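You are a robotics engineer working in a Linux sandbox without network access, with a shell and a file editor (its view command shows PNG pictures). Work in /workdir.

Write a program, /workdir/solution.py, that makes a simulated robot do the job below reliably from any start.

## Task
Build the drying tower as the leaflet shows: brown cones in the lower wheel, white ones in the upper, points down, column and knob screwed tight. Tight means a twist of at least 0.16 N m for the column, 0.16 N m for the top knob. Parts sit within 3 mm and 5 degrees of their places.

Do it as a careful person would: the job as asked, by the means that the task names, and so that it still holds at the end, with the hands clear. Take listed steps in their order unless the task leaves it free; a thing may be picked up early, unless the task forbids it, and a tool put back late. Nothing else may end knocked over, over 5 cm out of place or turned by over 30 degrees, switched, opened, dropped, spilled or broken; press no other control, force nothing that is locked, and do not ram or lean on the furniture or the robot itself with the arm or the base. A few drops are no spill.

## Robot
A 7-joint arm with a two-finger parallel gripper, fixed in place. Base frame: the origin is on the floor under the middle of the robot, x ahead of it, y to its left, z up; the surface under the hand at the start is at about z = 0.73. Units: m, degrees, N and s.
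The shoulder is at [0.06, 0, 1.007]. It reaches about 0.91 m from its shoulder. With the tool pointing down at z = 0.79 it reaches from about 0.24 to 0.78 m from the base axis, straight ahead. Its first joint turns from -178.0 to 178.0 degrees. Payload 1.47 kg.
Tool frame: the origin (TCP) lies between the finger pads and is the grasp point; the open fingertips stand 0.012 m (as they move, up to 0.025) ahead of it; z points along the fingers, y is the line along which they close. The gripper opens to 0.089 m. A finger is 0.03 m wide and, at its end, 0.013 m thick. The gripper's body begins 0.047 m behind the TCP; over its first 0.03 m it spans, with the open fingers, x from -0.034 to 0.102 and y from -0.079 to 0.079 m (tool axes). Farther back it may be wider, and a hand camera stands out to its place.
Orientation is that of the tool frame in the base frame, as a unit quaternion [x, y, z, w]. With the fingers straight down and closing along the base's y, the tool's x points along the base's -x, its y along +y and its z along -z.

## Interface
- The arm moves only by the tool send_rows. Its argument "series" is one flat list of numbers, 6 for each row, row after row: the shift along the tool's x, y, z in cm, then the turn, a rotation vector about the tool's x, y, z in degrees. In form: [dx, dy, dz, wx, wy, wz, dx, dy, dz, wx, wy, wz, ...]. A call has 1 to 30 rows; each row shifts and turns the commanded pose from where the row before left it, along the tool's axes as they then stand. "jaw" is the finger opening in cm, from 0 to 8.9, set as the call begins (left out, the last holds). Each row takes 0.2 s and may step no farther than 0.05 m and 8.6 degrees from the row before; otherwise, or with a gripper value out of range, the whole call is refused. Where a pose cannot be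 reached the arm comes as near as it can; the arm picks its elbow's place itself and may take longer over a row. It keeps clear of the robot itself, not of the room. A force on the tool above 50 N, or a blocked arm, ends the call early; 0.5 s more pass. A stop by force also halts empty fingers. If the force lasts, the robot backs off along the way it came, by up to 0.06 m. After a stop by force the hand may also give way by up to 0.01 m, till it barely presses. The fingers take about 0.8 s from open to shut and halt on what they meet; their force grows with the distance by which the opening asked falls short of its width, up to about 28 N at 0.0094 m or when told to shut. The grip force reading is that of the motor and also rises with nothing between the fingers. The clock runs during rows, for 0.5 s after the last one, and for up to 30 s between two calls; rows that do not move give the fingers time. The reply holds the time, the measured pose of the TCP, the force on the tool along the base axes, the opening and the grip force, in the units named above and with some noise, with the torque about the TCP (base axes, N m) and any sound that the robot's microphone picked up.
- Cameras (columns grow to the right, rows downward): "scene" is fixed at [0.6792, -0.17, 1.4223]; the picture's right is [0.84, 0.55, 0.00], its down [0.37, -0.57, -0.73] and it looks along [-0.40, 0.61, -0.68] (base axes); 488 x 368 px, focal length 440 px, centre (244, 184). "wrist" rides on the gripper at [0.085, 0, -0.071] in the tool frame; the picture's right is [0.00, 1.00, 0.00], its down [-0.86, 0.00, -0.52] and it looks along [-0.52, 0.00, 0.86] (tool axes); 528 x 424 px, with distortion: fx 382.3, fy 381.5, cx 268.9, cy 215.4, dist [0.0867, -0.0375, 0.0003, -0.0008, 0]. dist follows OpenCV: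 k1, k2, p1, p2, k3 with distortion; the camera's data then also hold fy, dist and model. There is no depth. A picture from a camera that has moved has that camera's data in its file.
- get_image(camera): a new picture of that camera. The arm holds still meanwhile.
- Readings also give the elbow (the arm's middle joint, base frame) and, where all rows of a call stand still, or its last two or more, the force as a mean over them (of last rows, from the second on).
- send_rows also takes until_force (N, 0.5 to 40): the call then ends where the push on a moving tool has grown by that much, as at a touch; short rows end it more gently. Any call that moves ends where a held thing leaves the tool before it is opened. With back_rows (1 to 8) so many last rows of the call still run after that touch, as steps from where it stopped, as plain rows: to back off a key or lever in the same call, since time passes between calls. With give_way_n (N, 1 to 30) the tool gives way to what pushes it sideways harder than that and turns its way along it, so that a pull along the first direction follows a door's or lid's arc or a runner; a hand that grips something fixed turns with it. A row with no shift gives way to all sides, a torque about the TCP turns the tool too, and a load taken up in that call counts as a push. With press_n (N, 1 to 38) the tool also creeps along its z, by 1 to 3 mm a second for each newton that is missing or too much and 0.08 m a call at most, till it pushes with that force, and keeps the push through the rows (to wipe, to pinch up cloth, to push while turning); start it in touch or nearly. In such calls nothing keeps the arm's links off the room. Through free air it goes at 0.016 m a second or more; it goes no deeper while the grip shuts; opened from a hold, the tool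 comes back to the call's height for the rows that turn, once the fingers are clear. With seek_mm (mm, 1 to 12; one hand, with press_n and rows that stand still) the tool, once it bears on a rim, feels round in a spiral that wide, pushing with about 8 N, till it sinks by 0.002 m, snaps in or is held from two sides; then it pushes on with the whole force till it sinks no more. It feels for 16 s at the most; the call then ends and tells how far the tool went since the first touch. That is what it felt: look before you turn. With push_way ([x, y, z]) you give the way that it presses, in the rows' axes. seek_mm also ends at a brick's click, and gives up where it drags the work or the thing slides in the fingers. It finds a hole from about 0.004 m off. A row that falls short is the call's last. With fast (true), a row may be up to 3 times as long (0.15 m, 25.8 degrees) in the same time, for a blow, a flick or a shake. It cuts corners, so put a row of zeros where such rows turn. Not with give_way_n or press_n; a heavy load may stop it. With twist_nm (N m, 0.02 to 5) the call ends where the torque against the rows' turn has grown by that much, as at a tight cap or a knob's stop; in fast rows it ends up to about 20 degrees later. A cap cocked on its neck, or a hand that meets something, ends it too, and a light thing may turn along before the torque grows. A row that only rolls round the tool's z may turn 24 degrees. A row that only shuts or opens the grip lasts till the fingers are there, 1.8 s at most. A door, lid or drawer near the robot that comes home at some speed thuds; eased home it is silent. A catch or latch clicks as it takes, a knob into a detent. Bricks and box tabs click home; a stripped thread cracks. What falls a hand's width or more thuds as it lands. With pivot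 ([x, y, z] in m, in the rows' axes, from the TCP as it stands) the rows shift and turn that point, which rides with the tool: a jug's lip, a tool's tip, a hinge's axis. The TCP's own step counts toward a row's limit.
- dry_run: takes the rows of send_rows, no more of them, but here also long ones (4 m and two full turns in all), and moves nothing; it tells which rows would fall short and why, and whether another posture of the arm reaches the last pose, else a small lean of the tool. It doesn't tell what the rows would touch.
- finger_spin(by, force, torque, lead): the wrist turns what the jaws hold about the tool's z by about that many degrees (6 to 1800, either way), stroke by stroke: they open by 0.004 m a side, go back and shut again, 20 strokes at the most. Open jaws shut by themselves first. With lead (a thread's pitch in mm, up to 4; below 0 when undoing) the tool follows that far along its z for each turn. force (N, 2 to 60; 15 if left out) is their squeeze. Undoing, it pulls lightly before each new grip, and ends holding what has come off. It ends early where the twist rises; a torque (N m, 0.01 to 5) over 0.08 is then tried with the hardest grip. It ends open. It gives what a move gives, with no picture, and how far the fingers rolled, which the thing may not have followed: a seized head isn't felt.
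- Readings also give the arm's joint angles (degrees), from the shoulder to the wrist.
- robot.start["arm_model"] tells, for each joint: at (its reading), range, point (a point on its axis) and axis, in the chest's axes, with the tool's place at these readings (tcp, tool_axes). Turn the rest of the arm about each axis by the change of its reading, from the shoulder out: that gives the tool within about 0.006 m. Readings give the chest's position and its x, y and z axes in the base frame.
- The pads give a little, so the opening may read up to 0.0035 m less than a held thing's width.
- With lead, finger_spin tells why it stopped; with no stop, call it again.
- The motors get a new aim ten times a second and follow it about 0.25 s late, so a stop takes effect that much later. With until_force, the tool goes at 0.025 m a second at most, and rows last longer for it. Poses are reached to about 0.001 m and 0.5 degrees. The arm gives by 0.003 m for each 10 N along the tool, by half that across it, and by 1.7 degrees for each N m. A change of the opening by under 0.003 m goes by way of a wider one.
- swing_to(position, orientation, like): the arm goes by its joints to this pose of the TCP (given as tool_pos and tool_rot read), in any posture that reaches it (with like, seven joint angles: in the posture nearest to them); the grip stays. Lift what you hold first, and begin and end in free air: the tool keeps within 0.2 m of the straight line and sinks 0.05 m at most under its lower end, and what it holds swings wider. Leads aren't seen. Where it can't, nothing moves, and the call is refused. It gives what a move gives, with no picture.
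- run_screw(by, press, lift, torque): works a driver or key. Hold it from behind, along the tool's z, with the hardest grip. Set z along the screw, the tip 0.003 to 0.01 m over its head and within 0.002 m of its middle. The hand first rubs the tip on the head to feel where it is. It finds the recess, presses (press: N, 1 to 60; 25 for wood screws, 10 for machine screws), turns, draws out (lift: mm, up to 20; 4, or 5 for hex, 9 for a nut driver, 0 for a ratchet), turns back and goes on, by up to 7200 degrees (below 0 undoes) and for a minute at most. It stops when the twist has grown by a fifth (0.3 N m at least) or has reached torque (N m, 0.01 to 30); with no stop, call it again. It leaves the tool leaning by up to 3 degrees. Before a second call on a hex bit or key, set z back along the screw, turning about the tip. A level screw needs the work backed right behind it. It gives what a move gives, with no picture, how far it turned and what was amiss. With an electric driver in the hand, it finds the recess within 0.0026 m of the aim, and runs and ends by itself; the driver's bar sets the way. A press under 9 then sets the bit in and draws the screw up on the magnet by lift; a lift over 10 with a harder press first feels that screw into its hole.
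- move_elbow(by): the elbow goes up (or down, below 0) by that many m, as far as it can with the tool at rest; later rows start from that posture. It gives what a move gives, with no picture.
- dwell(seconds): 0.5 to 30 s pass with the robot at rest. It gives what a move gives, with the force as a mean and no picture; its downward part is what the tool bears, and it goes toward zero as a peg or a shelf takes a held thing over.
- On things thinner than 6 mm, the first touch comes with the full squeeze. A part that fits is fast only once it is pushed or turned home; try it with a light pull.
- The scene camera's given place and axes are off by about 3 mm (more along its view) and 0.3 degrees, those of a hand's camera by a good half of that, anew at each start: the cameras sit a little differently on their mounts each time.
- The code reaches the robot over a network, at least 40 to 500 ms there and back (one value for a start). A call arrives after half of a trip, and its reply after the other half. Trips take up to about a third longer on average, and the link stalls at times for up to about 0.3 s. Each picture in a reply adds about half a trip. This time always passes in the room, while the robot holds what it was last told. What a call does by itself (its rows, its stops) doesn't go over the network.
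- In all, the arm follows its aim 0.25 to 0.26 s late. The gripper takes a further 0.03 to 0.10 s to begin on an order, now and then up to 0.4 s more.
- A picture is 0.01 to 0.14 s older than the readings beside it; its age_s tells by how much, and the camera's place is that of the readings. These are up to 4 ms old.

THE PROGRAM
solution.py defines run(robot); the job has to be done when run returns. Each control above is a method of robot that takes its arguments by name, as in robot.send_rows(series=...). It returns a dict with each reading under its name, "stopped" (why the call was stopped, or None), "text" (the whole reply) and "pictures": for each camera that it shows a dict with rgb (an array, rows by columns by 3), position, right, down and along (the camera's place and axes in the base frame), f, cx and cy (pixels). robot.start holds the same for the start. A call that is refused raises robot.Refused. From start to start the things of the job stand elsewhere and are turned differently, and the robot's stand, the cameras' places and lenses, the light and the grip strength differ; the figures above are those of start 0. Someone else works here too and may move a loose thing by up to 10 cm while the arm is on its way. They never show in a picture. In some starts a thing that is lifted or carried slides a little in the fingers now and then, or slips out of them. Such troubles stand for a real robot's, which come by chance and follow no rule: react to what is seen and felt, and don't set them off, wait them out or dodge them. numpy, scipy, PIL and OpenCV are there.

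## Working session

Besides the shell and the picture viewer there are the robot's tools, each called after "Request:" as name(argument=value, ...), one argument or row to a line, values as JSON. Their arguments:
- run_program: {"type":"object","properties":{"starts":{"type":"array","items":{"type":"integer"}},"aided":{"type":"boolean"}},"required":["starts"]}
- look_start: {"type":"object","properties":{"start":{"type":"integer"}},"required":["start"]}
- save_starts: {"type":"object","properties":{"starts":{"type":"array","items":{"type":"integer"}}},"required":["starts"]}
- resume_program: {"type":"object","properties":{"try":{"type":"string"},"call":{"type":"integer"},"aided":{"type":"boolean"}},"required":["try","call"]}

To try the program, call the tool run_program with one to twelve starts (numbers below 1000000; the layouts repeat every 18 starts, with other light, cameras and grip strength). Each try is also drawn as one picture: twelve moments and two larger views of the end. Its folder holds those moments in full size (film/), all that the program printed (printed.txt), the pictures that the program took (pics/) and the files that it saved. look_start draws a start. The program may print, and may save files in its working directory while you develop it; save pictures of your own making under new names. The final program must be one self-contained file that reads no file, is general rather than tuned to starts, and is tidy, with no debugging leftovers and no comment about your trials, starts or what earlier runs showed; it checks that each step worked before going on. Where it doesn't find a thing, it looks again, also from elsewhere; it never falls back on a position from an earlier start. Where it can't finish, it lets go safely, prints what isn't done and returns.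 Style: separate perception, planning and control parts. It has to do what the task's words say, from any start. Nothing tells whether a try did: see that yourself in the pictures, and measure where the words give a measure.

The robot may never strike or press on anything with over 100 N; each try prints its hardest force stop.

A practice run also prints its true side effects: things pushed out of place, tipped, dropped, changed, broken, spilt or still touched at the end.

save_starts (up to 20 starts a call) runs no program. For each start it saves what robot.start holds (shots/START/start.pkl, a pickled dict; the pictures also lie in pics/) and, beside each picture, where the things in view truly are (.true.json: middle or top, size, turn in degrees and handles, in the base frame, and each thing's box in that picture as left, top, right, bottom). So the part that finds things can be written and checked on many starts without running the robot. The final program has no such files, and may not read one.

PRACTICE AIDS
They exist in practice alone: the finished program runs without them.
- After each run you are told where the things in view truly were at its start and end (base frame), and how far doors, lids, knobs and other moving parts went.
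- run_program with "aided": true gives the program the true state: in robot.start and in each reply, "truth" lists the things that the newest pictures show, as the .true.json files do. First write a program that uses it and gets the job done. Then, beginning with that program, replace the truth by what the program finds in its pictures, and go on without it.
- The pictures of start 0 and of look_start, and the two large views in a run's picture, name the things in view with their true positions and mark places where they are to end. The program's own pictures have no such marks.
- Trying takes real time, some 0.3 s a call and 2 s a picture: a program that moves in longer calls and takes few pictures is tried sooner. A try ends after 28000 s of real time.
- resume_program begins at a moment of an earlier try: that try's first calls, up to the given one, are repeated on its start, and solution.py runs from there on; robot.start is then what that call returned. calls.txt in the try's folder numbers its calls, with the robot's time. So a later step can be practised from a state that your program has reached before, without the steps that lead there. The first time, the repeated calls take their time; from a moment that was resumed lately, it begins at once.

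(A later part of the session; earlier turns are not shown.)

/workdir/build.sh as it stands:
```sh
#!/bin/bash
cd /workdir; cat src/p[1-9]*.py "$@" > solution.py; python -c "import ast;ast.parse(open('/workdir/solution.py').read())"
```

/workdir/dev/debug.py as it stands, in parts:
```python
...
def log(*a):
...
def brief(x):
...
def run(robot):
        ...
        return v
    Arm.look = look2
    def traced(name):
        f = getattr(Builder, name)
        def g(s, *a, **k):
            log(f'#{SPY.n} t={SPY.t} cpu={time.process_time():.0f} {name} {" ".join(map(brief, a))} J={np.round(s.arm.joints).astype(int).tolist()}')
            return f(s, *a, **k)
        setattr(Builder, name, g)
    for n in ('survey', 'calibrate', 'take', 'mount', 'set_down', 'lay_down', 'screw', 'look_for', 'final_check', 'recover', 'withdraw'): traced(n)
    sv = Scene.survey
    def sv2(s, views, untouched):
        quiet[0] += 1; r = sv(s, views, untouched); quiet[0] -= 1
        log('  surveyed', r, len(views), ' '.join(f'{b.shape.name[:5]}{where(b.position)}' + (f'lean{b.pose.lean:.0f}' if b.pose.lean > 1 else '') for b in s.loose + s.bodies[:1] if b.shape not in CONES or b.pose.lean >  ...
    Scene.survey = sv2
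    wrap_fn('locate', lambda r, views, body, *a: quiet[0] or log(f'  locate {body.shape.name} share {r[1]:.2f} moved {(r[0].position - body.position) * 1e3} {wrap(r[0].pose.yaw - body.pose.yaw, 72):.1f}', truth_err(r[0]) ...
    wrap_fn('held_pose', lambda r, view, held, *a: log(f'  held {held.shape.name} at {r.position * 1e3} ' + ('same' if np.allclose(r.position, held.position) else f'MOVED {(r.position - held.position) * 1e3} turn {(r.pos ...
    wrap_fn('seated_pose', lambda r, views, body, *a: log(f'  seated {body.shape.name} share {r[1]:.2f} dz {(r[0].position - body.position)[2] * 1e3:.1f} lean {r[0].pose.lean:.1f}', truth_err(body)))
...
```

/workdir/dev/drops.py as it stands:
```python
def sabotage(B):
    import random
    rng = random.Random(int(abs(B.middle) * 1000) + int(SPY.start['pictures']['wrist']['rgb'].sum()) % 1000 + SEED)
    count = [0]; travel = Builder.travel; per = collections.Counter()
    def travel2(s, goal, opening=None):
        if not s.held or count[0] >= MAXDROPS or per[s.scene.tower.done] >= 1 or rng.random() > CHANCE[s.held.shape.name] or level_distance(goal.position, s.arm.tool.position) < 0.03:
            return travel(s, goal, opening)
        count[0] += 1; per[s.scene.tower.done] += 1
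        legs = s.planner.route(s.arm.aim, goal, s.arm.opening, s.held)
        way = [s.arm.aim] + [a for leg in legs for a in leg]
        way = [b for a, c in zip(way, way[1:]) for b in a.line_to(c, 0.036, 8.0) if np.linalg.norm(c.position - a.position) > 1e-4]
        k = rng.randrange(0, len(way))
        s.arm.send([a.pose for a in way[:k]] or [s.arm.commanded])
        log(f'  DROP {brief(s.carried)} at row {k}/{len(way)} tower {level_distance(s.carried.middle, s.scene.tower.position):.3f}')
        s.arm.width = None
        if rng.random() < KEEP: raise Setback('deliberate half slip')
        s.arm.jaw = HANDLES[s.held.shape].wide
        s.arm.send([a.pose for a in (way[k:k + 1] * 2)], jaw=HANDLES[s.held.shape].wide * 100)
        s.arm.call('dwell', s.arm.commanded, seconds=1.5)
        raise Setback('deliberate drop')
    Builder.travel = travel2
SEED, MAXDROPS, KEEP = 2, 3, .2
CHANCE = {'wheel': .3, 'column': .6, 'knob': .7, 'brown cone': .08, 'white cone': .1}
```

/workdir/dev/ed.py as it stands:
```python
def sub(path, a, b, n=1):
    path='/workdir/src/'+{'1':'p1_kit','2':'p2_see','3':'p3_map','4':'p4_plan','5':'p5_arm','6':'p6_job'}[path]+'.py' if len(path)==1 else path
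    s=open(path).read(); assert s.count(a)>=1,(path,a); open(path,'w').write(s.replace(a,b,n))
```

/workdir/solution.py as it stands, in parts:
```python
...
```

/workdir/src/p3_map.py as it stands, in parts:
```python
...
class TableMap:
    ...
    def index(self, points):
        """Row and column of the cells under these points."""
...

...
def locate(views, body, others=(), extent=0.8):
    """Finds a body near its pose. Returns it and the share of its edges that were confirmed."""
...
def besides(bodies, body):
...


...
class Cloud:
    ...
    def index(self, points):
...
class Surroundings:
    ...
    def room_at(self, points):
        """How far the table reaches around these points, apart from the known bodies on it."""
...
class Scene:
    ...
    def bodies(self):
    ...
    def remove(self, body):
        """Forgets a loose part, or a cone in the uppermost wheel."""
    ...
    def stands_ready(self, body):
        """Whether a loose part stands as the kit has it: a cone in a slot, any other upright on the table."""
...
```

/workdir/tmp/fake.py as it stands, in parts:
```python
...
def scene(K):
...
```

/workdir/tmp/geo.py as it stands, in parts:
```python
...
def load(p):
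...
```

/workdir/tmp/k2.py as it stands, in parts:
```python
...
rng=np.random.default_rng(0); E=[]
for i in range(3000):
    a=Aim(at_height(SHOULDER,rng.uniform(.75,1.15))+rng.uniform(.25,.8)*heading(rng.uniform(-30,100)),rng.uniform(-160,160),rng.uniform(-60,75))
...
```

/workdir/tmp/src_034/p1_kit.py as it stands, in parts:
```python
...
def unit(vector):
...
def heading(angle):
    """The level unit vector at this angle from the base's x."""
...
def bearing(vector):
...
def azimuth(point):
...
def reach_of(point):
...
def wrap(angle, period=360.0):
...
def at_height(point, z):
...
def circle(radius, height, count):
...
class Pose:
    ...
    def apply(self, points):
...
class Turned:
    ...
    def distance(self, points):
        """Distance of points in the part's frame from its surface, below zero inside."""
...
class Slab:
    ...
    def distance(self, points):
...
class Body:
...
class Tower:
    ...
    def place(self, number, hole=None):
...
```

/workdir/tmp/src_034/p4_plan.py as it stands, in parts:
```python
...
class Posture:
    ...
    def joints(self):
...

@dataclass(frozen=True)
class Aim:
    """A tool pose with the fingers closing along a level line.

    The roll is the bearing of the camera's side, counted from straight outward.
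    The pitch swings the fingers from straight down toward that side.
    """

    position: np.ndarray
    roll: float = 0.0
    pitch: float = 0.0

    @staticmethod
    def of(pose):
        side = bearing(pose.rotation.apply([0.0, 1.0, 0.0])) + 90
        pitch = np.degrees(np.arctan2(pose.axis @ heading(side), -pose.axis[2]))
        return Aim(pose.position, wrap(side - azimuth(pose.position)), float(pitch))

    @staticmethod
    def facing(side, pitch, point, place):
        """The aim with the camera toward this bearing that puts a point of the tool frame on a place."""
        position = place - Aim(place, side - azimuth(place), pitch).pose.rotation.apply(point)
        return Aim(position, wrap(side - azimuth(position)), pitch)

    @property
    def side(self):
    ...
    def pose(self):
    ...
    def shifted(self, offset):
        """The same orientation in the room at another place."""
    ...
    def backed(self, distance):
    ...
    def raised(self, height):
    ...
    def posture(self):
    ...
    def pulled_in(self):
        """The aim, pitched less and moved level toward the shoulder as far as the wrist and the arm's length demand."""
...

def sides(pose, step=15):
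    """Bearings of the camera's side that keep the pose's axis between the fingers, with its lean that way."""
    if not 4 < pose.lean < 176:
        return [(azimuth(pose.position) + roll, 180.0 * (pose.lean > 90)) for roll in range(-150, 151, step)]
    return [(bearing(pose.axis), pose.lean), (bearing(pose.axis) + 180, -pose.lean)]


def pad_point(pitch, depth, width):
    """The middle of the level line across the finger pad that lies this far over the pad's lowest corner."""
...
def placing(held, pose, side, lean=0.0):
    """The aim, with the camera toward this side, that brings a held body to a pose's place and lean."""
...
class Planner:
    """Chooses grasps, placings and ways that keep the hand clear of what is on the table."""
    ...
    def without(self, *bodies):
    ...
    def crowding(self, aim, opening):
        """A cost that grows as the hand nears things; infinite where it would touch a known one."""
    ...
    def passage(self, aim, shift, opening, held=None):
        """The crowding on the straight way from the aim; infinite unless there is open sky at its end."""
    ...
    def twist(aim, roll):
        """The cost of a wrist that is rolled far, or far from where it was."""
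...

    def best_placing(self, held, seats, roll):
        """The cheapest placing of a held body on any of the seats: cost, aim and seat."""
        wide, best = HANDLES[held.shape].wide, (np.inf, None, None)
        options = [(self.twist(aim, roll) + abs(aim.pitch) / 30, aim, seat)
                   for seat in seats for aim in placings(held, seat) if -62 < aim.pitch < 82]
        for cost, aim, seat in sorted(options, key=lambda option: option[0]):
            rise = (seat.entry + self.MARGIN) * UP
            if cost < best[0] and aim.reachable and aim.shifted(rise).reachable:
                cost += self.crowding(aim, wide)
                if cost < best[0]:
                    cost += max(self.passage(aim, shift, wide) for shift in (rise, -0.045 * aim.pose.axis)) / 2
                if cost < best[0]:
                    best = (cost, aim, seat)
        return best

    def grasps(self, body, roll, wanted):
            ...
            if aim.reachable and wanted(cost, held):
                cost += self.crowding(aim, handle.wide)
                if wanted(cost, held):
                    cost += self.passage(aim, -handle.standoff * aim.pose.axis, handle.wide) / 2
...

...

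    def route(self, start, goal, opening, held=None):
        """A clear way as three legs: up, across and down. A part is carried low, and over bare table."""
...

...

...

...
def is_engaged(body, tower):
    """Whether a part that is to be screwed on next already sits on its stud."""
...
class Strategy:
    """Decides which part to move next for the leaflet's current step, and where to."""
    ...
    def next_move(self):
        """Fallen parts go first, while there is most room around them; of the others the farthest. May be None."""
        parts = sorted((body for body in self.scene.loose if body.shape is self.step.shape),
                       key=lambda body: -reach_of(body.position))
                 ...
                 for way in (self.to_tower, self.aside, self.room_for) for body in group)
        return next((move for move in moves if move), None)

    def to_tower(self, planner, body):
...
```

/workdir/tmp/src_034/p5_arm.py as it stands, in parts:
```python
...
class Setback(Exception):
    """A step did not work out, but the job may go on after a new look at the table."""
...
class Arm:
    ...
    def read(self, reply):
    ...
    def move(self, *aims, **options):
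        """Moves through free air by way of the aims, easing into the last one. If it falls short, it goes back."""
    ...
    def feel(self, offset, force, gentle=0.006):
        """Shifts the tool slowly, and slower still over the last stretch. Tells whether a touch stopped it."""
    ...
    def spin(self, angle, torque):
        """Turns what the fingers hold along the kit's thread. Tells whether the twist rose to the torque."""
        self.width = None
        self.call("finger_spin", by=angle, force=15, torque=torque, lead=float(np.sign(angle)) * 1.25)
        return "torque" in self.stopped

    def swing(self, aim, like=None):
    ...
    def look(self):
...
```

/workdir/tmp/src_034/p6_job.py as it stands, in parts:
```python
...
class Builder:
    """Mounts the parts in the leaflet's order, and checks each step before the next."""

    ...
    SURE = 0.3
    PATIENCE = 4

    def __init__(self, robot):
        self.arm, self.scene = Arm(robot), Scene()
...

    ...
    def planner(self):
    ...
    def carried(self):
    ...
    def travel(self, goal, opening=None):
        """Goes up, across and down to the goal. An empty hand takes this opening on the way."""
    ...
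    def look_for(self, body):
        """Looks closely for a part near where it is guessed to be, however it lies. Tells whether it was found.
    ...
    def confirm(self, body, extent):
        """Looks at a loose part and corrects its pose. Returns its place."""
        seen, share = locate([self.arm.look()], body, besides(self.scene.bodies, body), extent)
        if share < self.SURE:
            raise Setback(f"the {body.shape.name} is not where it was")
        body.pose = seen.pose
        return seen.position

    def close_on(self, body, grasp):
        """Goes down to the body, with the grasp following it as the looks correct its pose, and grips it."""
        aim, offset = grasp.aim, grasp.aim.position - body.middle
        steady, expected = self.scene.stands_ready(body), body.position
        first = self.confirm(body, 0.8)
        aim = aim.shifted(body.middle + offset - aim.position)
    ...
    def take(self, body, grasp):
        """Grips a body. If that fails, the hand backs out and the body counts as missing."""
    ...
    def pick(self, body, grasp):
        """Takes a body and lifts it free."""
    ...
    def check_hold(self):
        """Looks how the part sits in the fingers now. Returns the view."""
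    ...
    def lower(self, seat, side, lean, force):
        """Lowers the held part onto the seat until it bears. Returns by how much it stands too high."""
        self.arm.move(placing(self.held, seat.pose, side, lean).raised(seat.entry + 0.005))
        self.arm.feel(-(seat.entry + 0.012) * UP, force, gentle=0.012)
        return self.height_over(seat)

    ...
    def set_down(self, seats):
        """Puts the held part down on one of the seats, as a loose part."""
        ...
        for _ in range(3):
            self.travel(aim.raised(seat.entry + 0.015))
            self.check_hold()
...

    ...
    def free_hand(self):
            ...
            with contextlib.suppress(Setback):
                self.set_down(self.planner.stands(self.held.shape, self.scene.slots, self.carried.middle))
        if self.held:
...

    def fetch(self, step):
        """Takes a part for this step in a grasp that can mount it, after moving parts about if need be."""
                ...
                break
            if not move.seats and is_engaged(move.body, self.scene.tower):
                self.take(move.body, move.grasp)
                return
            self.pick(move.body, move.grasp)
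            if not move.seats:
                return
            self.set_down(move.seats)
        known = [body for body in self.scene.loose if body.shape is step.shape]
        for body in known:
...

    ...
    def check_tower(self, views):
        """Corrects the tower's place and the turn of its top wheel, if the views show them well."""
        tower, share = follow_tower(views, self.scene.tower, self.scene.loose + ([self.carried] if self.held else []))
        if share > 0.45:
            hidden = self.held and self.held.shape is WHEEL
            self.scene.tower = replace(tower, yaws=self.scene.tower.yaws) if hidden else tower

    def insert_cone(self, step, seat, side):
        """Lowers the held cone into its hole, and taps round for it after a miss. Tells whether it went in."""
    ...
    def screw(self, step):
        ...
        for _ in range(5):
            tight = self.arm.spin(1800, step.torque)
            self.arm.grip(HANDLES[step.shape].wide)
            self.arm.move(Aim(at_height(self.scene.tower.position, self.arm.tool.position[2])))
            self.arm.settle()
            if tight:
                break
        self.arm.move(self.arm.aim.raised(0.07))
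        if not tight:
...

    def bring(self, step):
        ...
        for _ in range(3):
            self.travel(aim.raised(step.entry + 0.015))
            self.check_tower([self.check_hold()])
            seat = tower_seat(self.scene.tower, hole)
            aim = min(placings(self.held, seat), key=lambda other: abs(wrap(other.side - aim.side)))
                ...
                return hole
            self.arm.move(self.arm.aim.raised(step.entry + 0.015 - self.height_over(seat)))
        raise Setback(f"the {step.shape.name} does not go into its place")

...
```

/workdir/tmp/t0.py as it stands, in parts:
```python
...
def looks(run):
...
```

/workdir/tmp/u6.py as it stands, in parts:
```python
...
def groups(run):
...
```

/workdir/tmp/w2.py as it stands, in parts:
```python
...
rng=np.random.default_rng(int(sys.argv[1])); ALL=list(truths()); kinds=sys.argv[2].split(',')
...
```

View /workdir/tmp/m.png

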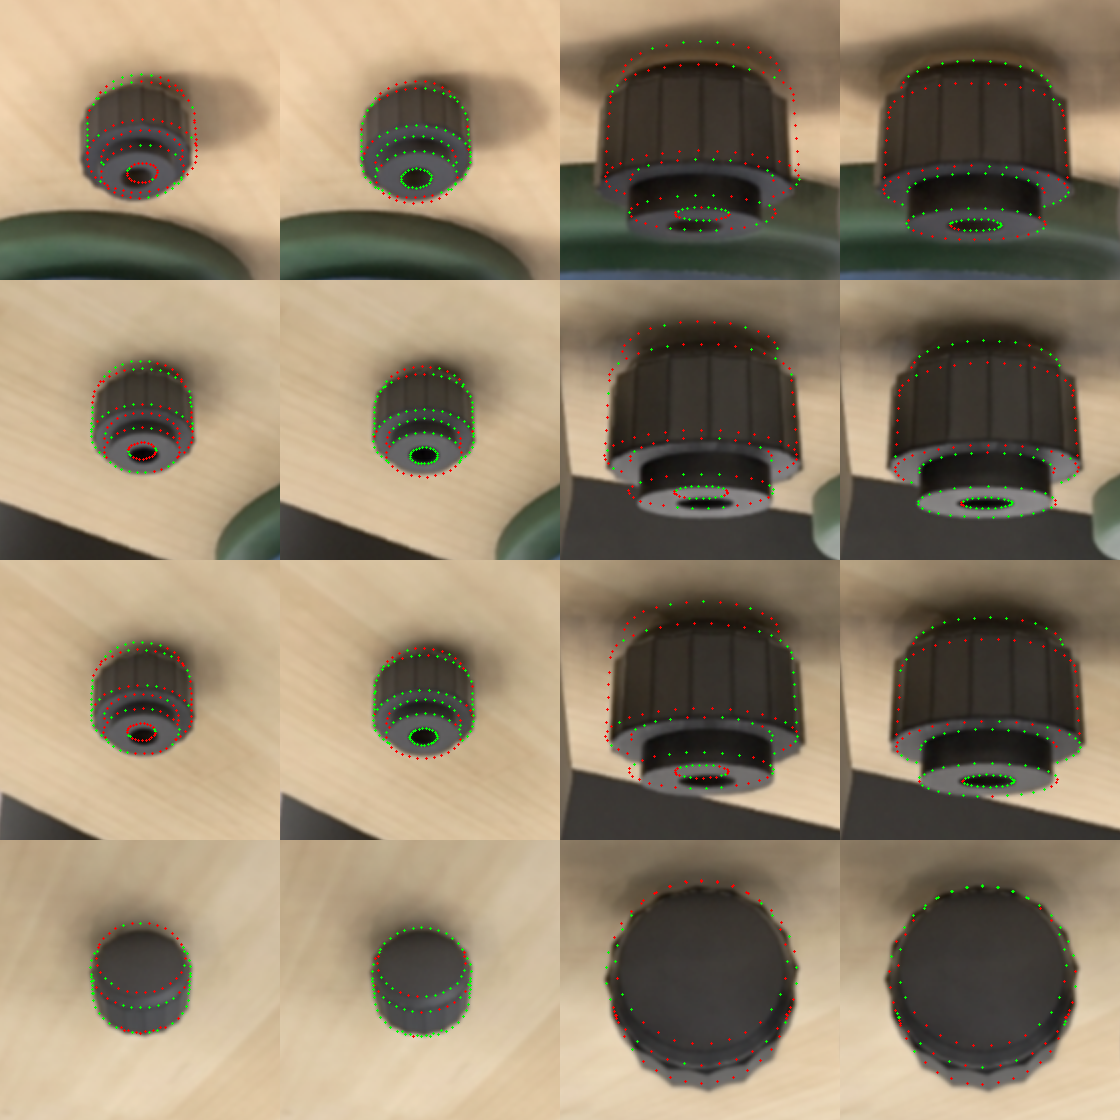

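```bash
cd /workdir; cat > tmp/e.py <<'EOF'
exec(open('/workdir/dev/ed.py').read())
sub('6','''        """Looks at a loose part and corrects its pose. Returns its place."""
        seen, share = locate([self.arm.look()], body, besides(self.scene.bodies, body), extent)
        if share < self.SURE:
            raise Setback(f"the {body.shape.name} is not where it was")
        body.pose = seen.pose
        return seen.position
''','''        """Looks at a loose part and corrects its pose. Returns its place.

        A fallen part's height is less sure, so it is only corrected across the line of sight.
        """
        view = self.arm.look()
        seen, share = locate([view], body, besides(self.scene.bodies, body), extent)
        if share < self.SURE:
            raise Setback(f"the {body.shape.name} is not where it was")
        ray = unit(body.middle - view.eye) * (not self.scene.stands_ready(body))
        body.pose = seen.pose.shifted(at_height(ray, 0.0) * (ray @ (body.position - seen.position)))
        return body.position
''')
sub('6','''        self.arm.move(placing(self.held, seat.pose, side, lean).raised(seat.entry + 0.005))
        self.arm.feel(-(seat.entry + 0.012) * UP, force, gentle=0.012)
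''','''        self.arm.move(placing(self.held, seat.pose, side, lean).raised(seat.entry + self.HOVER))
        self.arm.feel(-(seat.entry + self.HOVER + 0.007) * UP, force, gentle=0.012)
''')
sub('6','''    PATIENCE = 4
''','''    PATIENCE = 4
    HOVER = 0.015       # how far a part stays over its seat's entry until it is lowered by feel
''')
sub('6','aim.raised(seat.entry + 0.015)','aim.raised(seat.entry + self.HOVER)',2)
sub('6','aim.raised(step.entry + 0.015)','aim.raised(step.entry + self.HOVER)')
sub('6','raised(step.entry + 0.015 - self','raised(step.entry + self.HOVER - self')
sub('6','''            tight = self.arm.spin(1800, step.torque)
''','''            tight, gone = self.arm.spin(1800, step.torque)
''')
sub('6','''            if tight:
                break
''','''            if tight or gone:
                break
''')
sub('5','''        """Turns what the fingers hold along the kit's thread. Tells whether the twist rose to the torque."""
''','''        """Turns what the fingers hold along the kit's thread. Tells whether it came tight, and whether it is gone."""
''')
sub('5','''        return "torque" in self.stopped
''','''        return "torque" in self.stopped, "nothing" in self.stopped
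''')
sub('4','''    def best_placing(self''','''    @staticmethod
    def strain(aim):
        """The cost of a wrist that is nearly straight, where the arm follows its aim badly."""
        return max(35 - aim.posture.joints[5], 0) / 8 * (abs(aim.pitch) > 20)

    def best_placing(self''')
sub('4','''                cost += self.crowding(aim, wide)
''','''                cost += self.strain(aim) + self.crowding(aim, wide)
''')
sub('4','''                cost += self.crowding(aim, handle.wide)
''','''                cost += self.strain(aim) + self.crowding(aim, handle.wide)
''')
EOF
python tmp/e.py; awk 'length>120' src/*.py; grep -n "0\.015" src/p6_job.py; cat tmp/w2.py; grep -l "no room for the strokes" runs/*/dev.log
```

```text
13:    HOVER = 0.015       # how far a part stays over its seat's entry until it is lowered by feel
exec(open('/workdir/tmp/fake.py').read())
SH={s.name:s for s in (WHEEL,COLUMN,KNOB,BROWN,WHITE,BLOCK)}
rng=np.random.default_rng(int(sys.argv[1])); ALL=list(truths()); kinds=sys.argv[2].split(',')
for trial in range(int(sys.argv[3])):
    s,K=ALL[rng.integers(18)]; kind=kinds[trial%len(kinds)]
    snaps=pickle.load(open(f'/workdir/tmp/snap{s}.pkl','rb'))
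    done={'col':1,'knob':8,'knobup':8,'brown':int(rng.integers(2,7)),'white':int(rng.integers(9,14)),'wheel':int(rng.choice([0,7]))}[kind]
    S=scene(K); (holes,yaws),loose=snaps[done]
    S.tower=Tower(S.tower.position,holes,yaws); S.loose=[Body(SH[n],Pose(p,Rotation.from_quat(q))) for n,p,q in loose]
    shape=STEPS[done].shape; b=max((b for b in S.loose if b.shape is shape),key=lambda b:reach_of(b.position)); S.loose.remove(b)
    for _ in range(200):
        u=rng.random(); p=at_height(b.position*u+S.tower.position*(1-u)+rng.normal(size=3)*.05,TABLE)
        if kind=='knobup': nb=Body.along(shape,p+shape.height/2*UP,-UP)
        elif kind=='wheel': nb=Body(shape,Pose(p,about_z(rng.random()*72)))
        else:
            tilt={COLUMN:0.0,KNOB:0,BROWN:.036,WHITE:.036}[shape]
            nb=Body.along(shape,p+(shape.radius if shape not in CONES else .0045)*UP,unit(heading(rng.random()*360)+tilt*UP))
        if min(o.distance(nb.pose.apply(shape.skin)).min() for o in S.bodies)>0 and S.surroundings.room_at(p)>.02: break
    S.loose.append(nb); t0=time.time(); aim=Aim(at_height(S.tower.position,1.0)); rep=[]
    for _ in range(6):
        aim=one(S,aim,rep)
        if aim is None or S.tower.done>done: break
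    print(s,kind,done,f'r={reach_of(nb.middle):.2f} turn={wrap(bearing(nb.pose.axis)-azimuth(nb.middle)):.0f} gap={min(o.distance(nb.pose.apply(shape.skin)).min() for o in scene(K).bodies[:1]+[x for x in S.loose if x.shape is BLOCK])*1e3:.0f}',f'{time.time()-t0:.0f}s',' '.join(rep),flush=True)
runs/016_start16/dev.log
runs/021_start5/dev.log
runs/023_start5/dev.log
```

```bash
cd /workdir; export OMP_NUM_THREADS=1 OPENBLAS_NUM_THREADS=1; (timeout 560 python tmp/w2.py 11 knob,knobup 60 > tmp/w2a.txt 2>&1 &  timeout 560 python tmp/w2.py 12 col,white,brown,wheel 80 > tmp/w2b.txt 2>&1; wait); wc -l tmp/w2?.txt; grep -h -E "NONE|!" tmp/w2a.txt tmp/w2b.txt | cut -c1-150; grep -h knobup tmp/w2a.txt | head -8 | cut -c1-150
```

```text
  12 tmp/w2a.txt
  36 tmp/w2b.txt
  48 total
32 knob 8 r=0.45 turn=-110 gap=3 10s NONE
14 knob 8 r=0.43 turn=-23 gap=23 3s NONE
33 knobup 8 r=0.49 turn=121 gap=8 96s BED kno 0p-30>-62p60c3.8 BED kno -60>-60 ASIDE kno -59p-30>-51p60c3.7 0>0
16 knobup 8 r=0.36 turn=-173 gap=6 84s ASIDE whi 0>0 BED kno 0p-30>-62p60c4.1 ASIDE kno -59p-30>-51p60c3.7 0>0
1 knobup 8 r=0.38 turn=134 gap=76 44s BED kno -74p-30>-61p60c4.0 BED kno -60>-60 ASIDE kno -59p-30>-51p60c3.7 0>0
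0 knobup 8 r=0.52 turn=112 gap=49 67s BED kno 0p-30>-61p60c4.1 BED kno -60>-60 ASIDE kno -59p-40>-41p50c3.2 -45>0
19 knobup 8 r=0.39 turn=130 gap=65 52s BED kno 89p-30>-61p60c4.1 ASIDE kno -59p-30>-51p60c3.7 -45>0
35 knobup 8 r=0.60 turn=116 gap=23 56s BED kno 59p-30>-61p60c4.1 BED kno -60>-60 ASIDE kno -59p-40>-41p50c3.2 -30>0
```

```bash
cd /workdir; python - <<'EOF'
import glob,re,collections,numpy as np
D=collections.defaultdict(list)
for f in glob.glob('runs/03[1-4]*/dev.log')+glob.glob('runs/02[89]*/dev.log'):
    L=open(f).read().split('\n'); nw=0
    for a,b in zip(L,L[1:]):
        if a.startswith('  held') and b.startswith('  tower share'):
            D[a.split()[1]].append(float(b.split()[2]))
for k,v in D.items(): print(k,len(v),np.sort(v)[:8],np.median(v))
EOF
grep -h -A3 "is not where it was" runs/0[23]*/dev.log | grep -E "SETBACK" | sed -E 's/^#([0-9]+)/\1/' | sort -n | cut -c1-80; cat tmp/w1.py
```

```text
wheel 79 [0.   0.   0.   0.   0.   0.   0.66 0.67] 0.8
column 39 [0.73 0.73 0.74 0.76 0.76 0.76 0.77 0.77] 0.81
brown 200 [0.48 0.49 0.52 0.53 0.53 0.53 0.54 0.54] 0.705
knob 37 [0.54 0.67 0.68 0.72 0.72 0.74 0.74 0.74] 0.76
white 183 [0.54 0.61 0.61 0.61 0.61 0.62 0.62 0.62] 0.71
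23 !!! SETBACK the foot is not where it was
29 !!! SETBACK the wheel is not where it was
33 !!! SETBACK the foot is not where it was
33 !!! SETBACK the wheel is not where it was
45 !!! SETBACK the wheel is not where it was
46 !!! SETBACK the foot is not where it was
66 !!! SETBACK the foot is not where it was
69 !!! SETBACK the foot is not where it was
85 !!! SETBACK the foot is not where it was
92 !!! SETBACK the foot is not where it was
115 !!! SETBACK the foot is not where it was
118 !!! SETBACK the foot is not where it was
137 !!! SETBACK the foot is not where it was
138 !!! SETBACK the foot is not where it was
164 !!! SETBACK the wheel is not where it was
170 !!! SETBACK the foot is not where it was
206 !!! SETBACK the knob is not where it was
232 !!! SETBACK the knob is not where it was
272 !!! SETBACK the knob is not where it was
298 !!! SETBACK the knob is not where it was
319 !!! SETBACK the knob is not where it was
378 !!! SETBACK the knob is not where it was
562 !!! SETBACK the white cone is not where it was
exec(open('/workdir/tmp/fake.py').read())
for i,(s,K) in enumerate(truths()):
    if i%2!=int(sys.argv[1]) or (len(sys.argv)>2 and i<int(sys.argv[2])): continue
    t0=time.time(); S=scene(K); aim=Aim(at_height(S.tower.position,1.0)); rep=[]; snaps={}
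    while aim and S.tower.done<len(STEPS):
        snaps.setdefault(S.tower.done,((S.tower.holes,S.tower.yaws),[(b.shape.name,b.position,b.pose.rotation.as_quat()) for b in S.loose]))
        aim=one(S,aim,rep)
    pickle.dump(snaps,open(f'/workdir/tmp/snap{s}.pkl','wb'))
    print(s,f'{time.time()-t0:.0f}s',[m.name for m in S.missing],' '.join(rep),flush=True)
```

```bash
cd /workdir; grep -c "foot is not where" runs/0[23]*/dev.log | grep -v ":0"; grep -E "(wheel|knob|column|cone) is not where" runs/0[123]*/dev.log | sed -E 's/runs.//; s/.dev.log:/ /; s/!!! SETBACK the//; s/is not where it was//' | tr '\n' ';'; echo; ls runs | cut -c1-3 | uniq -c | tr '\n' ' '; python - <<'EOF'
import glob,pickle,numpy as np
for d in sorted(glob.glob('/workdir/runs/0[23]*')):
    try: L=pickle.load(open(d+'/looks.pkl','rb'))
    except Exception: continue
    for name in ('tower foot','carrying block'):
        P=[(l['n'],t['centre']) for l in L for t in l['truth'] or [] if t['name']==name]
        if P:
            m=max(P,key=lambda p:np.linalg.norm(np.subtract(p[1],P[0][1]))); e=np.linalg.norm(np.subtract(m[1],P[0][1]))
            if e>.0025: print(d[-12:],name,m[0],round(e*1e3,1))
EOF
```

```text
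runs/024_start11/dev.log:6
runs/024_start7/dev.log:6
021_start1 #206  knob ;021_start14 #232  knob ;026_start11 #319  knob ;029_start39 #45  wheel ;029_start50 #562  white cone ;032_start55 #164  wheel ;032_start61 #33  wheel ;034_start79 #298  knob ;034_start80 #29  wheel ;034_start82 #378  knob ;034_start83 #272  knob ;
      1 002       1 003       1 004       1 005       1 006       1 007       1 008       1 009       1 010       1 011      12 012      12 013       1 014       1 015       6 016       1 017       1 018       6 019       1 020       4 021       1 022       1 023       4 024       4 025       4 026       1 027       4 028       6 029       4 030       8 031      12 032      12 033      12 034       1 035 s/021_start5 tower foot 95 58.1
s/021_start6 tower foot 124 11.7
/024_start10 tower foot 120 7.1
/032_start66 tower foot 64 5.1
```

```bash
cd /workdir; python - <<'EOF'
import pickle,numpy as np
L=pickle.load(open('/workdir/runs/021_start5/looks.pkl','rb')); last=None
for l in L:
    for t in l['truth'] or []:
        if t['name']=='tower foot' and t['centre']!=last: print(l['n'],l['tag'],t['centre']); last=t['centre']
EOF
awk '/^#(7[0-9]|8[0-9]|9[0-5]) /,/^#(9[6-9]|10[0-9]) /' runs/021_start5/dev.log | head -14 | cut -c1-220
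```

```text
4 ['recover', 'take_stock', 'survey'] [0.284, 0.549, 0.765]
95 ['recover', 'take_stock', 'survey'] [0.246, 0.593, 0.765]
116 ['hunt', 'look_for', 'inspect'] [0.246, 0.592, 0.765]
121 ['recover', 'take_stock', 'survey'] [0.246, 0.591, 0.765]
149 ['recover', 'take_stock', 'survey'] [0.246, 0.59, 0.765]
179 ['recover', 'take_stock', 'survey'] [0.246, 0.588, 0.765]
207 ['recover', 'take_stock', 'survey'] [0.246, 0.587, 0.765]
#91 !!! SETBACK the column did not come tight
#91 t=355.8 cpu=39 recover  J=[54, 28, 16, 92, -9, 61, 6]
#91 t=355.8 cpu=39 survey    J=[54, 28, 16, 92, -9, 61, 6]
  surveyed True 3 carry(0.48@43 z-0) wheel(0.50@90 z0) knob(0.74@98 z0) foot(0.62@73 z0) missing ['column']
  hints cpu=48 (0.62@72 z111) (0.52@103 z33) (0.63@72 z95) (0.52@102 z30)
#99 t=368.3 cpu=48 look_for column (0.62@72 z111) J=[38, -13, 0, 105, 0, 57, 0]
```

```bash
cd /workdir; cat > tmp/e.py <<'EOF'
exec(open('/workdir/dev/ed.py').read())
sub('4','''def sides(pose, step=15):''','''@dataclass(frozen=True)
class Push:
    """Where the nearly shut fingertips come down behind a part, and how they shift from there."""

    OPENING, LENGTH, STANDOFF = 0.006, 0.07, 0.09

    body: Body
    aim: Aim
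    shift: np.ndarray


def sides(pose, step=15):''')
sub('4','''    def route(self, start, goal''','''    def pushes(self, body):
        """The level pushes that a body on the table is free to follow, each with the room that it then has."""
        solid, skin = self.without(body).solid, body.pose.apply(body.shape.skin) - at_height(body.middle, TABLE)
        for way in circle(1.0, 0.0, 12) if skin[:, 2].min() < 0.004 else []:
            gaps = [body.distance(solid - length * way).min() for length in np.linspace(0.01, Push.LENGTH, 7)]
            if min(gaps) > -0.001 and self.surroundings.room_at(body.middle + Push.LENGTH * way) > 0.05:
                rear = (skin[np.abs(skin @ np.cross(UP, way)) < 0.017] @ way).min()
                place = at_height(body.middle + (rear - 0.018) * way, TABLE + 0.006)
                for side, pitch in itertools.product(range(0, 360, 30), (-30, 0, 30, 60)):
                    aim = Aim.facing(side, pitch, pad_point(pitch, 0.004, Push.OPENING), place)
                    yield gaps[-1], Push(body, aim, Push.LENGTH * way)

    def best_push(self, body, roll):
        """The cheapest push that takes a body more into the open, or None."""
        rest, best = self.without(body), (np.inf, None)
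        for room, push in self.pushes(body):
            aim = push.aim
            cost = self.twist(aim, roll) + abs(aim.pitch) / 30 - 100 * min(room, 0.06)
            if cost < best[0] and aim.reachable:
                cost += self.strain(aim) + rest.crowding(aim, Push.OPENING)
                if cost < best[0] and self.crowding(aim, Push.OPENING) < np.inf:
                    cost += (self.passage(aim, -Push.STANDOFF * aim.pose.axis, Push.OPENING)
                             + rest.passage(aim, push.shift, Push.OPENING)) / 2
                    best = min(best, (cost, push), key=lambda option: option[0])
        return best[1]

    def route(self, start, goal''')
sub('4','''        """Fallen parts go first, while there is most room around them; of the others the farthest. May be None."""
''','''        """A move, or else a push, or None.

        Fallen parts go first, while there is most room around them; of the others the farthest.
        """
''')
sub('4','''        return next((move for move in moves if move), None)
''','''        pushes = (self.planner.best_push(body, self.roll) for body in groups[0])
        return next((move for move in itertools.chain(moves, pushes) if move), None)
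''')
sub('6','''    def fetch(self, step):''','''    def push(self, push):
        """Slides a part that cannot be gripped into the open, and finds it there."""
        start = push.aim.backed(Push.STANDOFF).pulled_in()
        self.travel(start, Push.OPENING)
        self.arm.move(push.aim.backed(0.06))
        self.scene.remove(push.body)
        self.lost_at = push.body.middle
        if not self.arm.feel(0.06 * push.aim.pose.axis, 4):
            self.arm.feel(push.shift, 5, gentle=0.0)
        moved = at_height(self.arm.tool.position - push.aim.position, 0.0)
        self.arm.move(self.arm.aim.shifted(-0.1 * moved), push.aim.backed(0.03), start)
        if not self.look_for(Body(push.body.shape, push.body.pose.shifted(0.85 * moved))):
            raise Setback(f"the {push.body.shape.name} has rolled away")

    def fetch(self, step):''')
sub('6','''            if not move.seats and is_engaged(move.body, self.scene.tower):
                self.take(move.body, move.grasp)
                return
            self.pick(move.body, move.grasp)
            if not move.seats:
                return
            self.set_down(move.seats)
''','''            if isinstance(move, Push):
                self.push(move)
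            elif move.seats:
                self.pick(move.body, move.grasp)
                self.set_down(move.seats)
            else:
                (self.take if is_engaged(move.body, self.scene.tower) else self.pick)(move.body, move.grasp)
                return
''')
sub('6','''        """Corrects the tower's place and the turn of its top wheel, if the views show them well."""
''','''        """Corrects the tower's place and the turn of its top wheel, if the views show them well.

        Tells whether it may still be there: it is, or a held wheel hides it.
        """
''')
sub('6','''            self.scene.tower = replace(tower, yaws=self.scene.tower.yaws) if hidden else tower
''','''            self.scene.tower = replace(tower, yaws=self.scene.tower.yaws) if hidden else tower
        return not 0 < share < self.SURE
''')
sub('6','''            self.check_tower([self.check_hold()])
''','''            if not self.check_tower([self.check_hold()]):
                raise Setback("the tower is not where it was")
''')
sub('6','''self.scene.slots, self.carried.middle))''','''self.scene.slots, self.lost_at))''')
sub('tmp/fake.py','''    h=HANDLES[m.body.shape]; g=m.grasp.aim; w=\'\'''','''    if isinstance(m,Push):
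        rep.append(f'PUSH {m.aim.roll:.0f}p{m.aim.pitch:.0f}'); S.remove(m.body); S.add(Body(m.body.shape,m.body.pose.shifted(.85*m.shift))); return m.aim.backed(.09)
    h=HANDLES[m.body.shape]; g=m.grasp.aim; w=\'\'''')
s=open('/workdir/tmp/w2.py').read()
s=s.replace("u=rng.random(); p=at_height(b.position*u+S.tower.position*(1-u)+rng.normal(size=3)*.05,TABLE)","o=S.tower.bodies[0] if rng.random()<.7 else [x for x in S.loose if x.shape is BLOCK][0]; p=at_height(o.position+rng.normal(size=3)*.08,TABLE)")
s=s.replace("if min(o.distance(nb.pose.apply(shape.skin)).min() for o in S.bodies)>0 and","if 0<min(o.distance(nb.pose.apply(shape.skin)).min() for o in S.bodies)<.012 and").replace("range(200)","range(3000)")
open('/workdir/tmp/w3.py','w').write(s)
EOF
python tmp/e.py; awk 'length>120' src/*.py; grep -n "lost_at" src/p6_job.py | wc -l; grep -h -B1 -A2 "tower share 0.00" runs/03[1-4]*/dev.log | grep -E "held|lowered" | cut -c1-130 | head -12; export OMP_NUM_THREADS=1 OPENBLAS_NUM_THREADS=1; (timeout 560 python tmp/w3.py 21 knob 60 > tmp/w2a.txt 2>&1 &  timeout 560 python tmp/w3.py 22 col,white,brown 80 > tmp/w2b.txt 2>&1; wait); cat tmp/w2a.txt tmp/w2b.txt | sed -E 's/ r=[0-9.]+ turn=[-0-9]+//; s/[-0-9p]+>[-0-9pc.]+//g; s/ +/ /g' | cut -c1-110
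```

```text
12
  held wheel at [-25.4   0.   50.5] same o=0.0294 err [ 1.3 -0.5  0.3] lean 0.3/1 yaw 4.8
  lowered high=0.6 r=0.480 roll=-64 pitch=30 off [ 1.  -0.6  0. ]
  held wheel at [-25.6   0.   48.4] MOVED [-0.5  0.  -1.6] turn [ 0.1 -1.7 -0.1] o=0.0315 err [-0.4  0.2  1.2] lean 1.6/0 yaw -0.3
  lowered high=1.7 r=0.484 roll=-99 pitch=32 off [ 0.7 -0.4  0. ]
  held wheel at [-25.2  -0.   47. ] MOVED [ 0.7 -0.  -2.7] turn [ 1.7 -1.1 -2.9] o=0.0309 err [ 0.5 -0.2  3.1] lean 1.1/1 yaw -0.7
  lowered high=20.2 r=0.483 roll=-101 pitch=31 off [0.3 0.8 0. ]
  held wheel at [-25.9   0.   50.3] same o=0.0293 err [ 1.7 -0.7  0.8] lean 0.3/1 yaw 4.9
  lowered high=2.3 r=0.480 roll=-64 pitch=30 off [ 1.2 -0.4  0. ]
27 knob 8 gap=10 56s PUSH -0p0 PUSH 6p0 BED kno BED kno ASIDE kno 
4 knob 8 gap=7 42s BED kno BED kno ASIDE kno 
25 knob 8 gap=9 19s ASIDE kno 
1 knob 8 gap=10 22s ASIDE kno 
14 knob 8 gap=3 40s PUSH -67p60 BED kno ASIDE kno 
19 knob 8 gap=1 7s NONE
0 knob 8 gap=7 43s BED kno ASIDE kno 
27 knob 8 gap=2 5s NONE
31 knob 8 gap=3 46s BED kno BED kno ASIDE kno 
23 knob 8 gap=8 45s BED kno ASIDE kno 
4 knob 8 gap=12 8s NONE
1 knob 8 gap=5 34s BED kno ASIDE kno 
1 knob 8 gap=1 34s BED kno ASIDE kno 
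6 knob 8 gap=5 21s ASIDE kno 
0 knob 8 gap=9 6s NONE
16 knob 8 gap=1 4s NONE
27 knob 8 gap=8 52s BED kno ASIDE kno 
6 knob 8 gap=10 33s ASIDE kno 
1 col 1 gap=2 16s ASIDE col 
27 white 9 gap=11 9s 
27 brown 3 gap=25 15s BED bro 
18 col 1 gap=6 24s PUSH 9p0 ASIDE col 
33 white 13 gap=2 17s BED whi 
16 brown 5 gap=1 12s 
27 col 1 gap=4 18s PUSH -6p0 ASIDE col 
28 white 12 gap=7 10s 
27 brown 3 gap=4 12s 
19 col 1 gap=7 24s PUSH -20p0 BED col ASIDE col 
0 white 9 gap=11 10s 
25 brown 5 gap=13 12s BED bro 
34 col 1 gap=1 3s NONE
6 white 9 gap=4 7s 
35 brown 2 gap=1 9s 
18 col 1 gap=10 30s BED col ASIDE col 
28 white 12 gap=1 19s 
21 brown 5 gap=5 35s BED bro 
28 col 1 gap=2 20s BED col ASIDE col 
35 white 12 gap=0 6s 
33 brown 6 gap=8 38s BED bro 
4 col 1 gap=4 3s NONE
0 white 12 gap=11 14s 
14 brown 6 gap=8 4s 
18 col 1 gap=1 18s BED col ASIDE col 
25 white 9 gap=0 8s 
21 brown 5 gap=6 24s BED bro 
6 col 1 gap=2 17s PUSH -74p0 ASIDE col 
6 white 11 gap=3 49s BED whi 
27 brown 6 gap=1 4s 
31 col 1 gap=2 23s ASIDE col 
31 white 9 gap=0 28s BED whi 
```

```bash
cd /workdir; python - <<'EOF'
s=open('tmp/w3.py').read()
s=s[:s.index("    S.loose.append(nb)")]+'''    S.loose.append(nb)
    if trial in eval(sys.argv[4]):
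        P=Planner(S.bodies,S.surroundings); rest=P.without(nb); C=collections.Counter()
        for room,p in P.pushes(nb):
            a=p.aim; O=Push.OPENING
            C['unreach' if not a.reachable else 'crowd' if np.isinf(rest.crowding(a,O)) else 'own' if np.isinf(P.crowding(a,O)) else 'in' if np.isinf(P.passage(a,-.09*a.pose.axis,O)) else 'push' if np.isinf(rest.passage(a,p.shift,O)) else 'ok']+=1
        d=nb.middle-S.tower.position; blk=[x for x in S.loose if x.shape is BLOCK][0]
        print(s,kind,f'tower r {reach_of(S.tower.position):.2f} dist {np.hypot(*d[:2]):.3f} dir {wrap(bearing(d)-azimuth(S.tower.position)):.0f} block {blk.distance(nb.middle):.3f} room {S.surroundings.room_at(nb.middle):.3f}',dict(C),flush=True)
'''
open('tmp/w4.py','w').write(s)
EOF
export OMP_NUM_THREADS=1 OPENBLAS_NUM_THREADS=1; python tmp/w4.py 21 knob 17 "(5,7,10,14,15)" & python tmp/w4.py 22 col,white,brown 22 "(12,21)"; wait
```

```text
19 knob tower r 0.54 dist 0.084 dir 24 block 0.150 room 0.128 {'crowd': 191, 'unreach': 141, 'own': 3, 'push': 1}
34 col tower r 0.28 dist 0.093 dir -9 block 0.050 room 0.203 {'crowd': 43, 'unreach': 48, 'push': 5}
27 knob tower r 0.39 dist 0.088 dir -103 block 0.086 room 0.133 {'crowd': 196, 'unreach': 178, 'in': 1, 'push': 6, 'own': 3}
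4 col tower r 0.60 dist 0.289 dir -110 block 0.021 room 0.182 {'unreach': 115, 'crowd': 173}
4 knob tower r 0.60 dist 0.153 dir -124 block 0.027 room 0.171 {'crowd': 236, 'own': 10, 'unreach': 127, 'push': 10, 'in': 1}
0 knob tower r 0.40 dist 0.094 dir -126 block 0.106 room 0.079 {'crowd': 86, 'unreach': 104, 'own': 2}
16 knob tower r 0.28 dist 0.084 dir 155 block 0.202 room 0.031 {}
```

```bash
cd /workdir; cat > tmp/e.py <<'EOF'
exec(open('/workdir/dev/ed.py').read())
sub('4','for way in circle(1.0, 0.0, 12) if skin','for way in circle(1.0, 0.0, 24) if skin')
sub('4','range(0, 360, 30), (-30, 0, 30, 60)):','range(0, 360, 20), range(-45, 76, 15)):')
EOF
python tmp/e.py; export OMP_NUM_THREADS=1 OPENBLAS_NUM_THREADS=1; time (python tmp/w4.py 21 knob 17 "(5,7,10,14,15)" & python tmp/w4.py 22 col,white,brown 22 "(12,21)"; wait)
```

```text
34 col tower r 0.28 dist 0.093 dir -9 block 0.050 room 0.203 {'crowd': 271, 'unreach': 457, 'push': 45, 'own': 21, 'ok': 15, 'in': 1}
19 knob tower r 0.54 dist 0.084 dir 24 block 0.150 room 0.128 {'unreach': 919, 'crowd': 1330, 'own': 11, 'push': 7, 'in': 1}
4 col tower r 0.60 dist 0.289 dir -110 block 0.021 room 0.182 {'unreach': 896, 'crowd': 1192, 'push': 9, 'own': 9}
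27 knob tower r 0.39 dist 0.088 dir -103 block 0.086 room 0.133 {'crowd': 1177, 'unreach': 1212, 'push': 16, 'ok': 7, 'own': 16, 'in': 2}
4 knob tower r 0.60 dist 0.153 dir -124 block 0.027 room 0.171 {'crowd': 1410, 'own': 37, 'push': 63, 'unreach': 915, 'in': 4, 'ok': 1}
0 knob tower r 0.40 dist 0.094 dir -126 block 0.106 room 0.079 {'crowd': 474, 'unreach': 802, 'own': 13, 'push': 4, 'ok': 3}
16 knob tower r 0.28 dist 0.084 dir 155 block 0.202 room 0.031 {}
real	0m31.671s
user	0m42.288s
sys	0m0.533s
```

```bash
cd /workdir; cat > dev/moves.py <<'EOF'


_drops = sabotage
def sabotage(B):
    import random
    _drops(B)
    rng = random.Random(int(abs(B.middle) * 1000) + int(SPY.start['pictures']['wrist']['rgb'].sum()) % 1000 + SEED + 5)
    kind = rng.choice(['tower', 'tower', 'block', None]); when = [rng.choice([0, 1, 3, 7, 8, 10] if kind == 'tower' else [2, 4, 9, 11])]
    shift = heading(rng.random() * 360) * rng.uniform(.02, .1)
    mount, fetch, nm = Builder.mount, Builder.fetch, Strategy.next_move
    def mount2(s, step):
        if kind == 'tower' and s.scene.tower.done == when[0]:
            when[0] = -1; s.scene.tower = replace(s.scene.tower, position=s.scene.tower.position + shift); log(f'  DROP belief: tower shifted {shift * 1e3} at {s.scene.tower.done}')
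        return mount(s, step)
    def fetch2(s, step):
        if kind == 'block' and s.scene.tower.done == when[0]:
            when[0] = -1; log(f'  DROP belief: block shifted {shift * 1e3}')
            for b in [b for b in s.scene.loose if b.shape is BLOCK or b.shape in CONES and s.scene.stands_ready(b)]: b.pose = b.pose.shifted(shift)
        return fetch(s, step)
    forced = [0]
    def nm2(s):
        F = [b for b in s.scene.loose if b.shape is s.step.shape and 60 < b.pose.lean < 120]
        p = F and not forced[0] and s.planner.best_push(F[0], s.roll)
        if p: forced[0] = 1; log(f'  DROP forced push {brief(F[0])} {brief(p.aim)} way {wrap(bearing(p.shift) - bearing(F[0].pose.axis)):.0f}'); return p
        return nm(s)
    Builder.mount, Builder.fetch, Strategy.next_move = mount2, fetch2, nm2
SEED, MAXDROPS, KEEP = 3, 2, .1
CHANCE = {'wheel': .05, 'column': .45, 'knob': .9, 'brown cone': .03, 'white cone': .08}
EOF
sed -i "s/'set_down', 'lay_down', /'set_down', 'lay_down', 'push', /" dev/debug.py; ./build.sh dev/debug.py dev/drops.py dev/moves.py; python -c "import ast;ast.parse(open('solution.py').read())"
```

```text
(no output)
```

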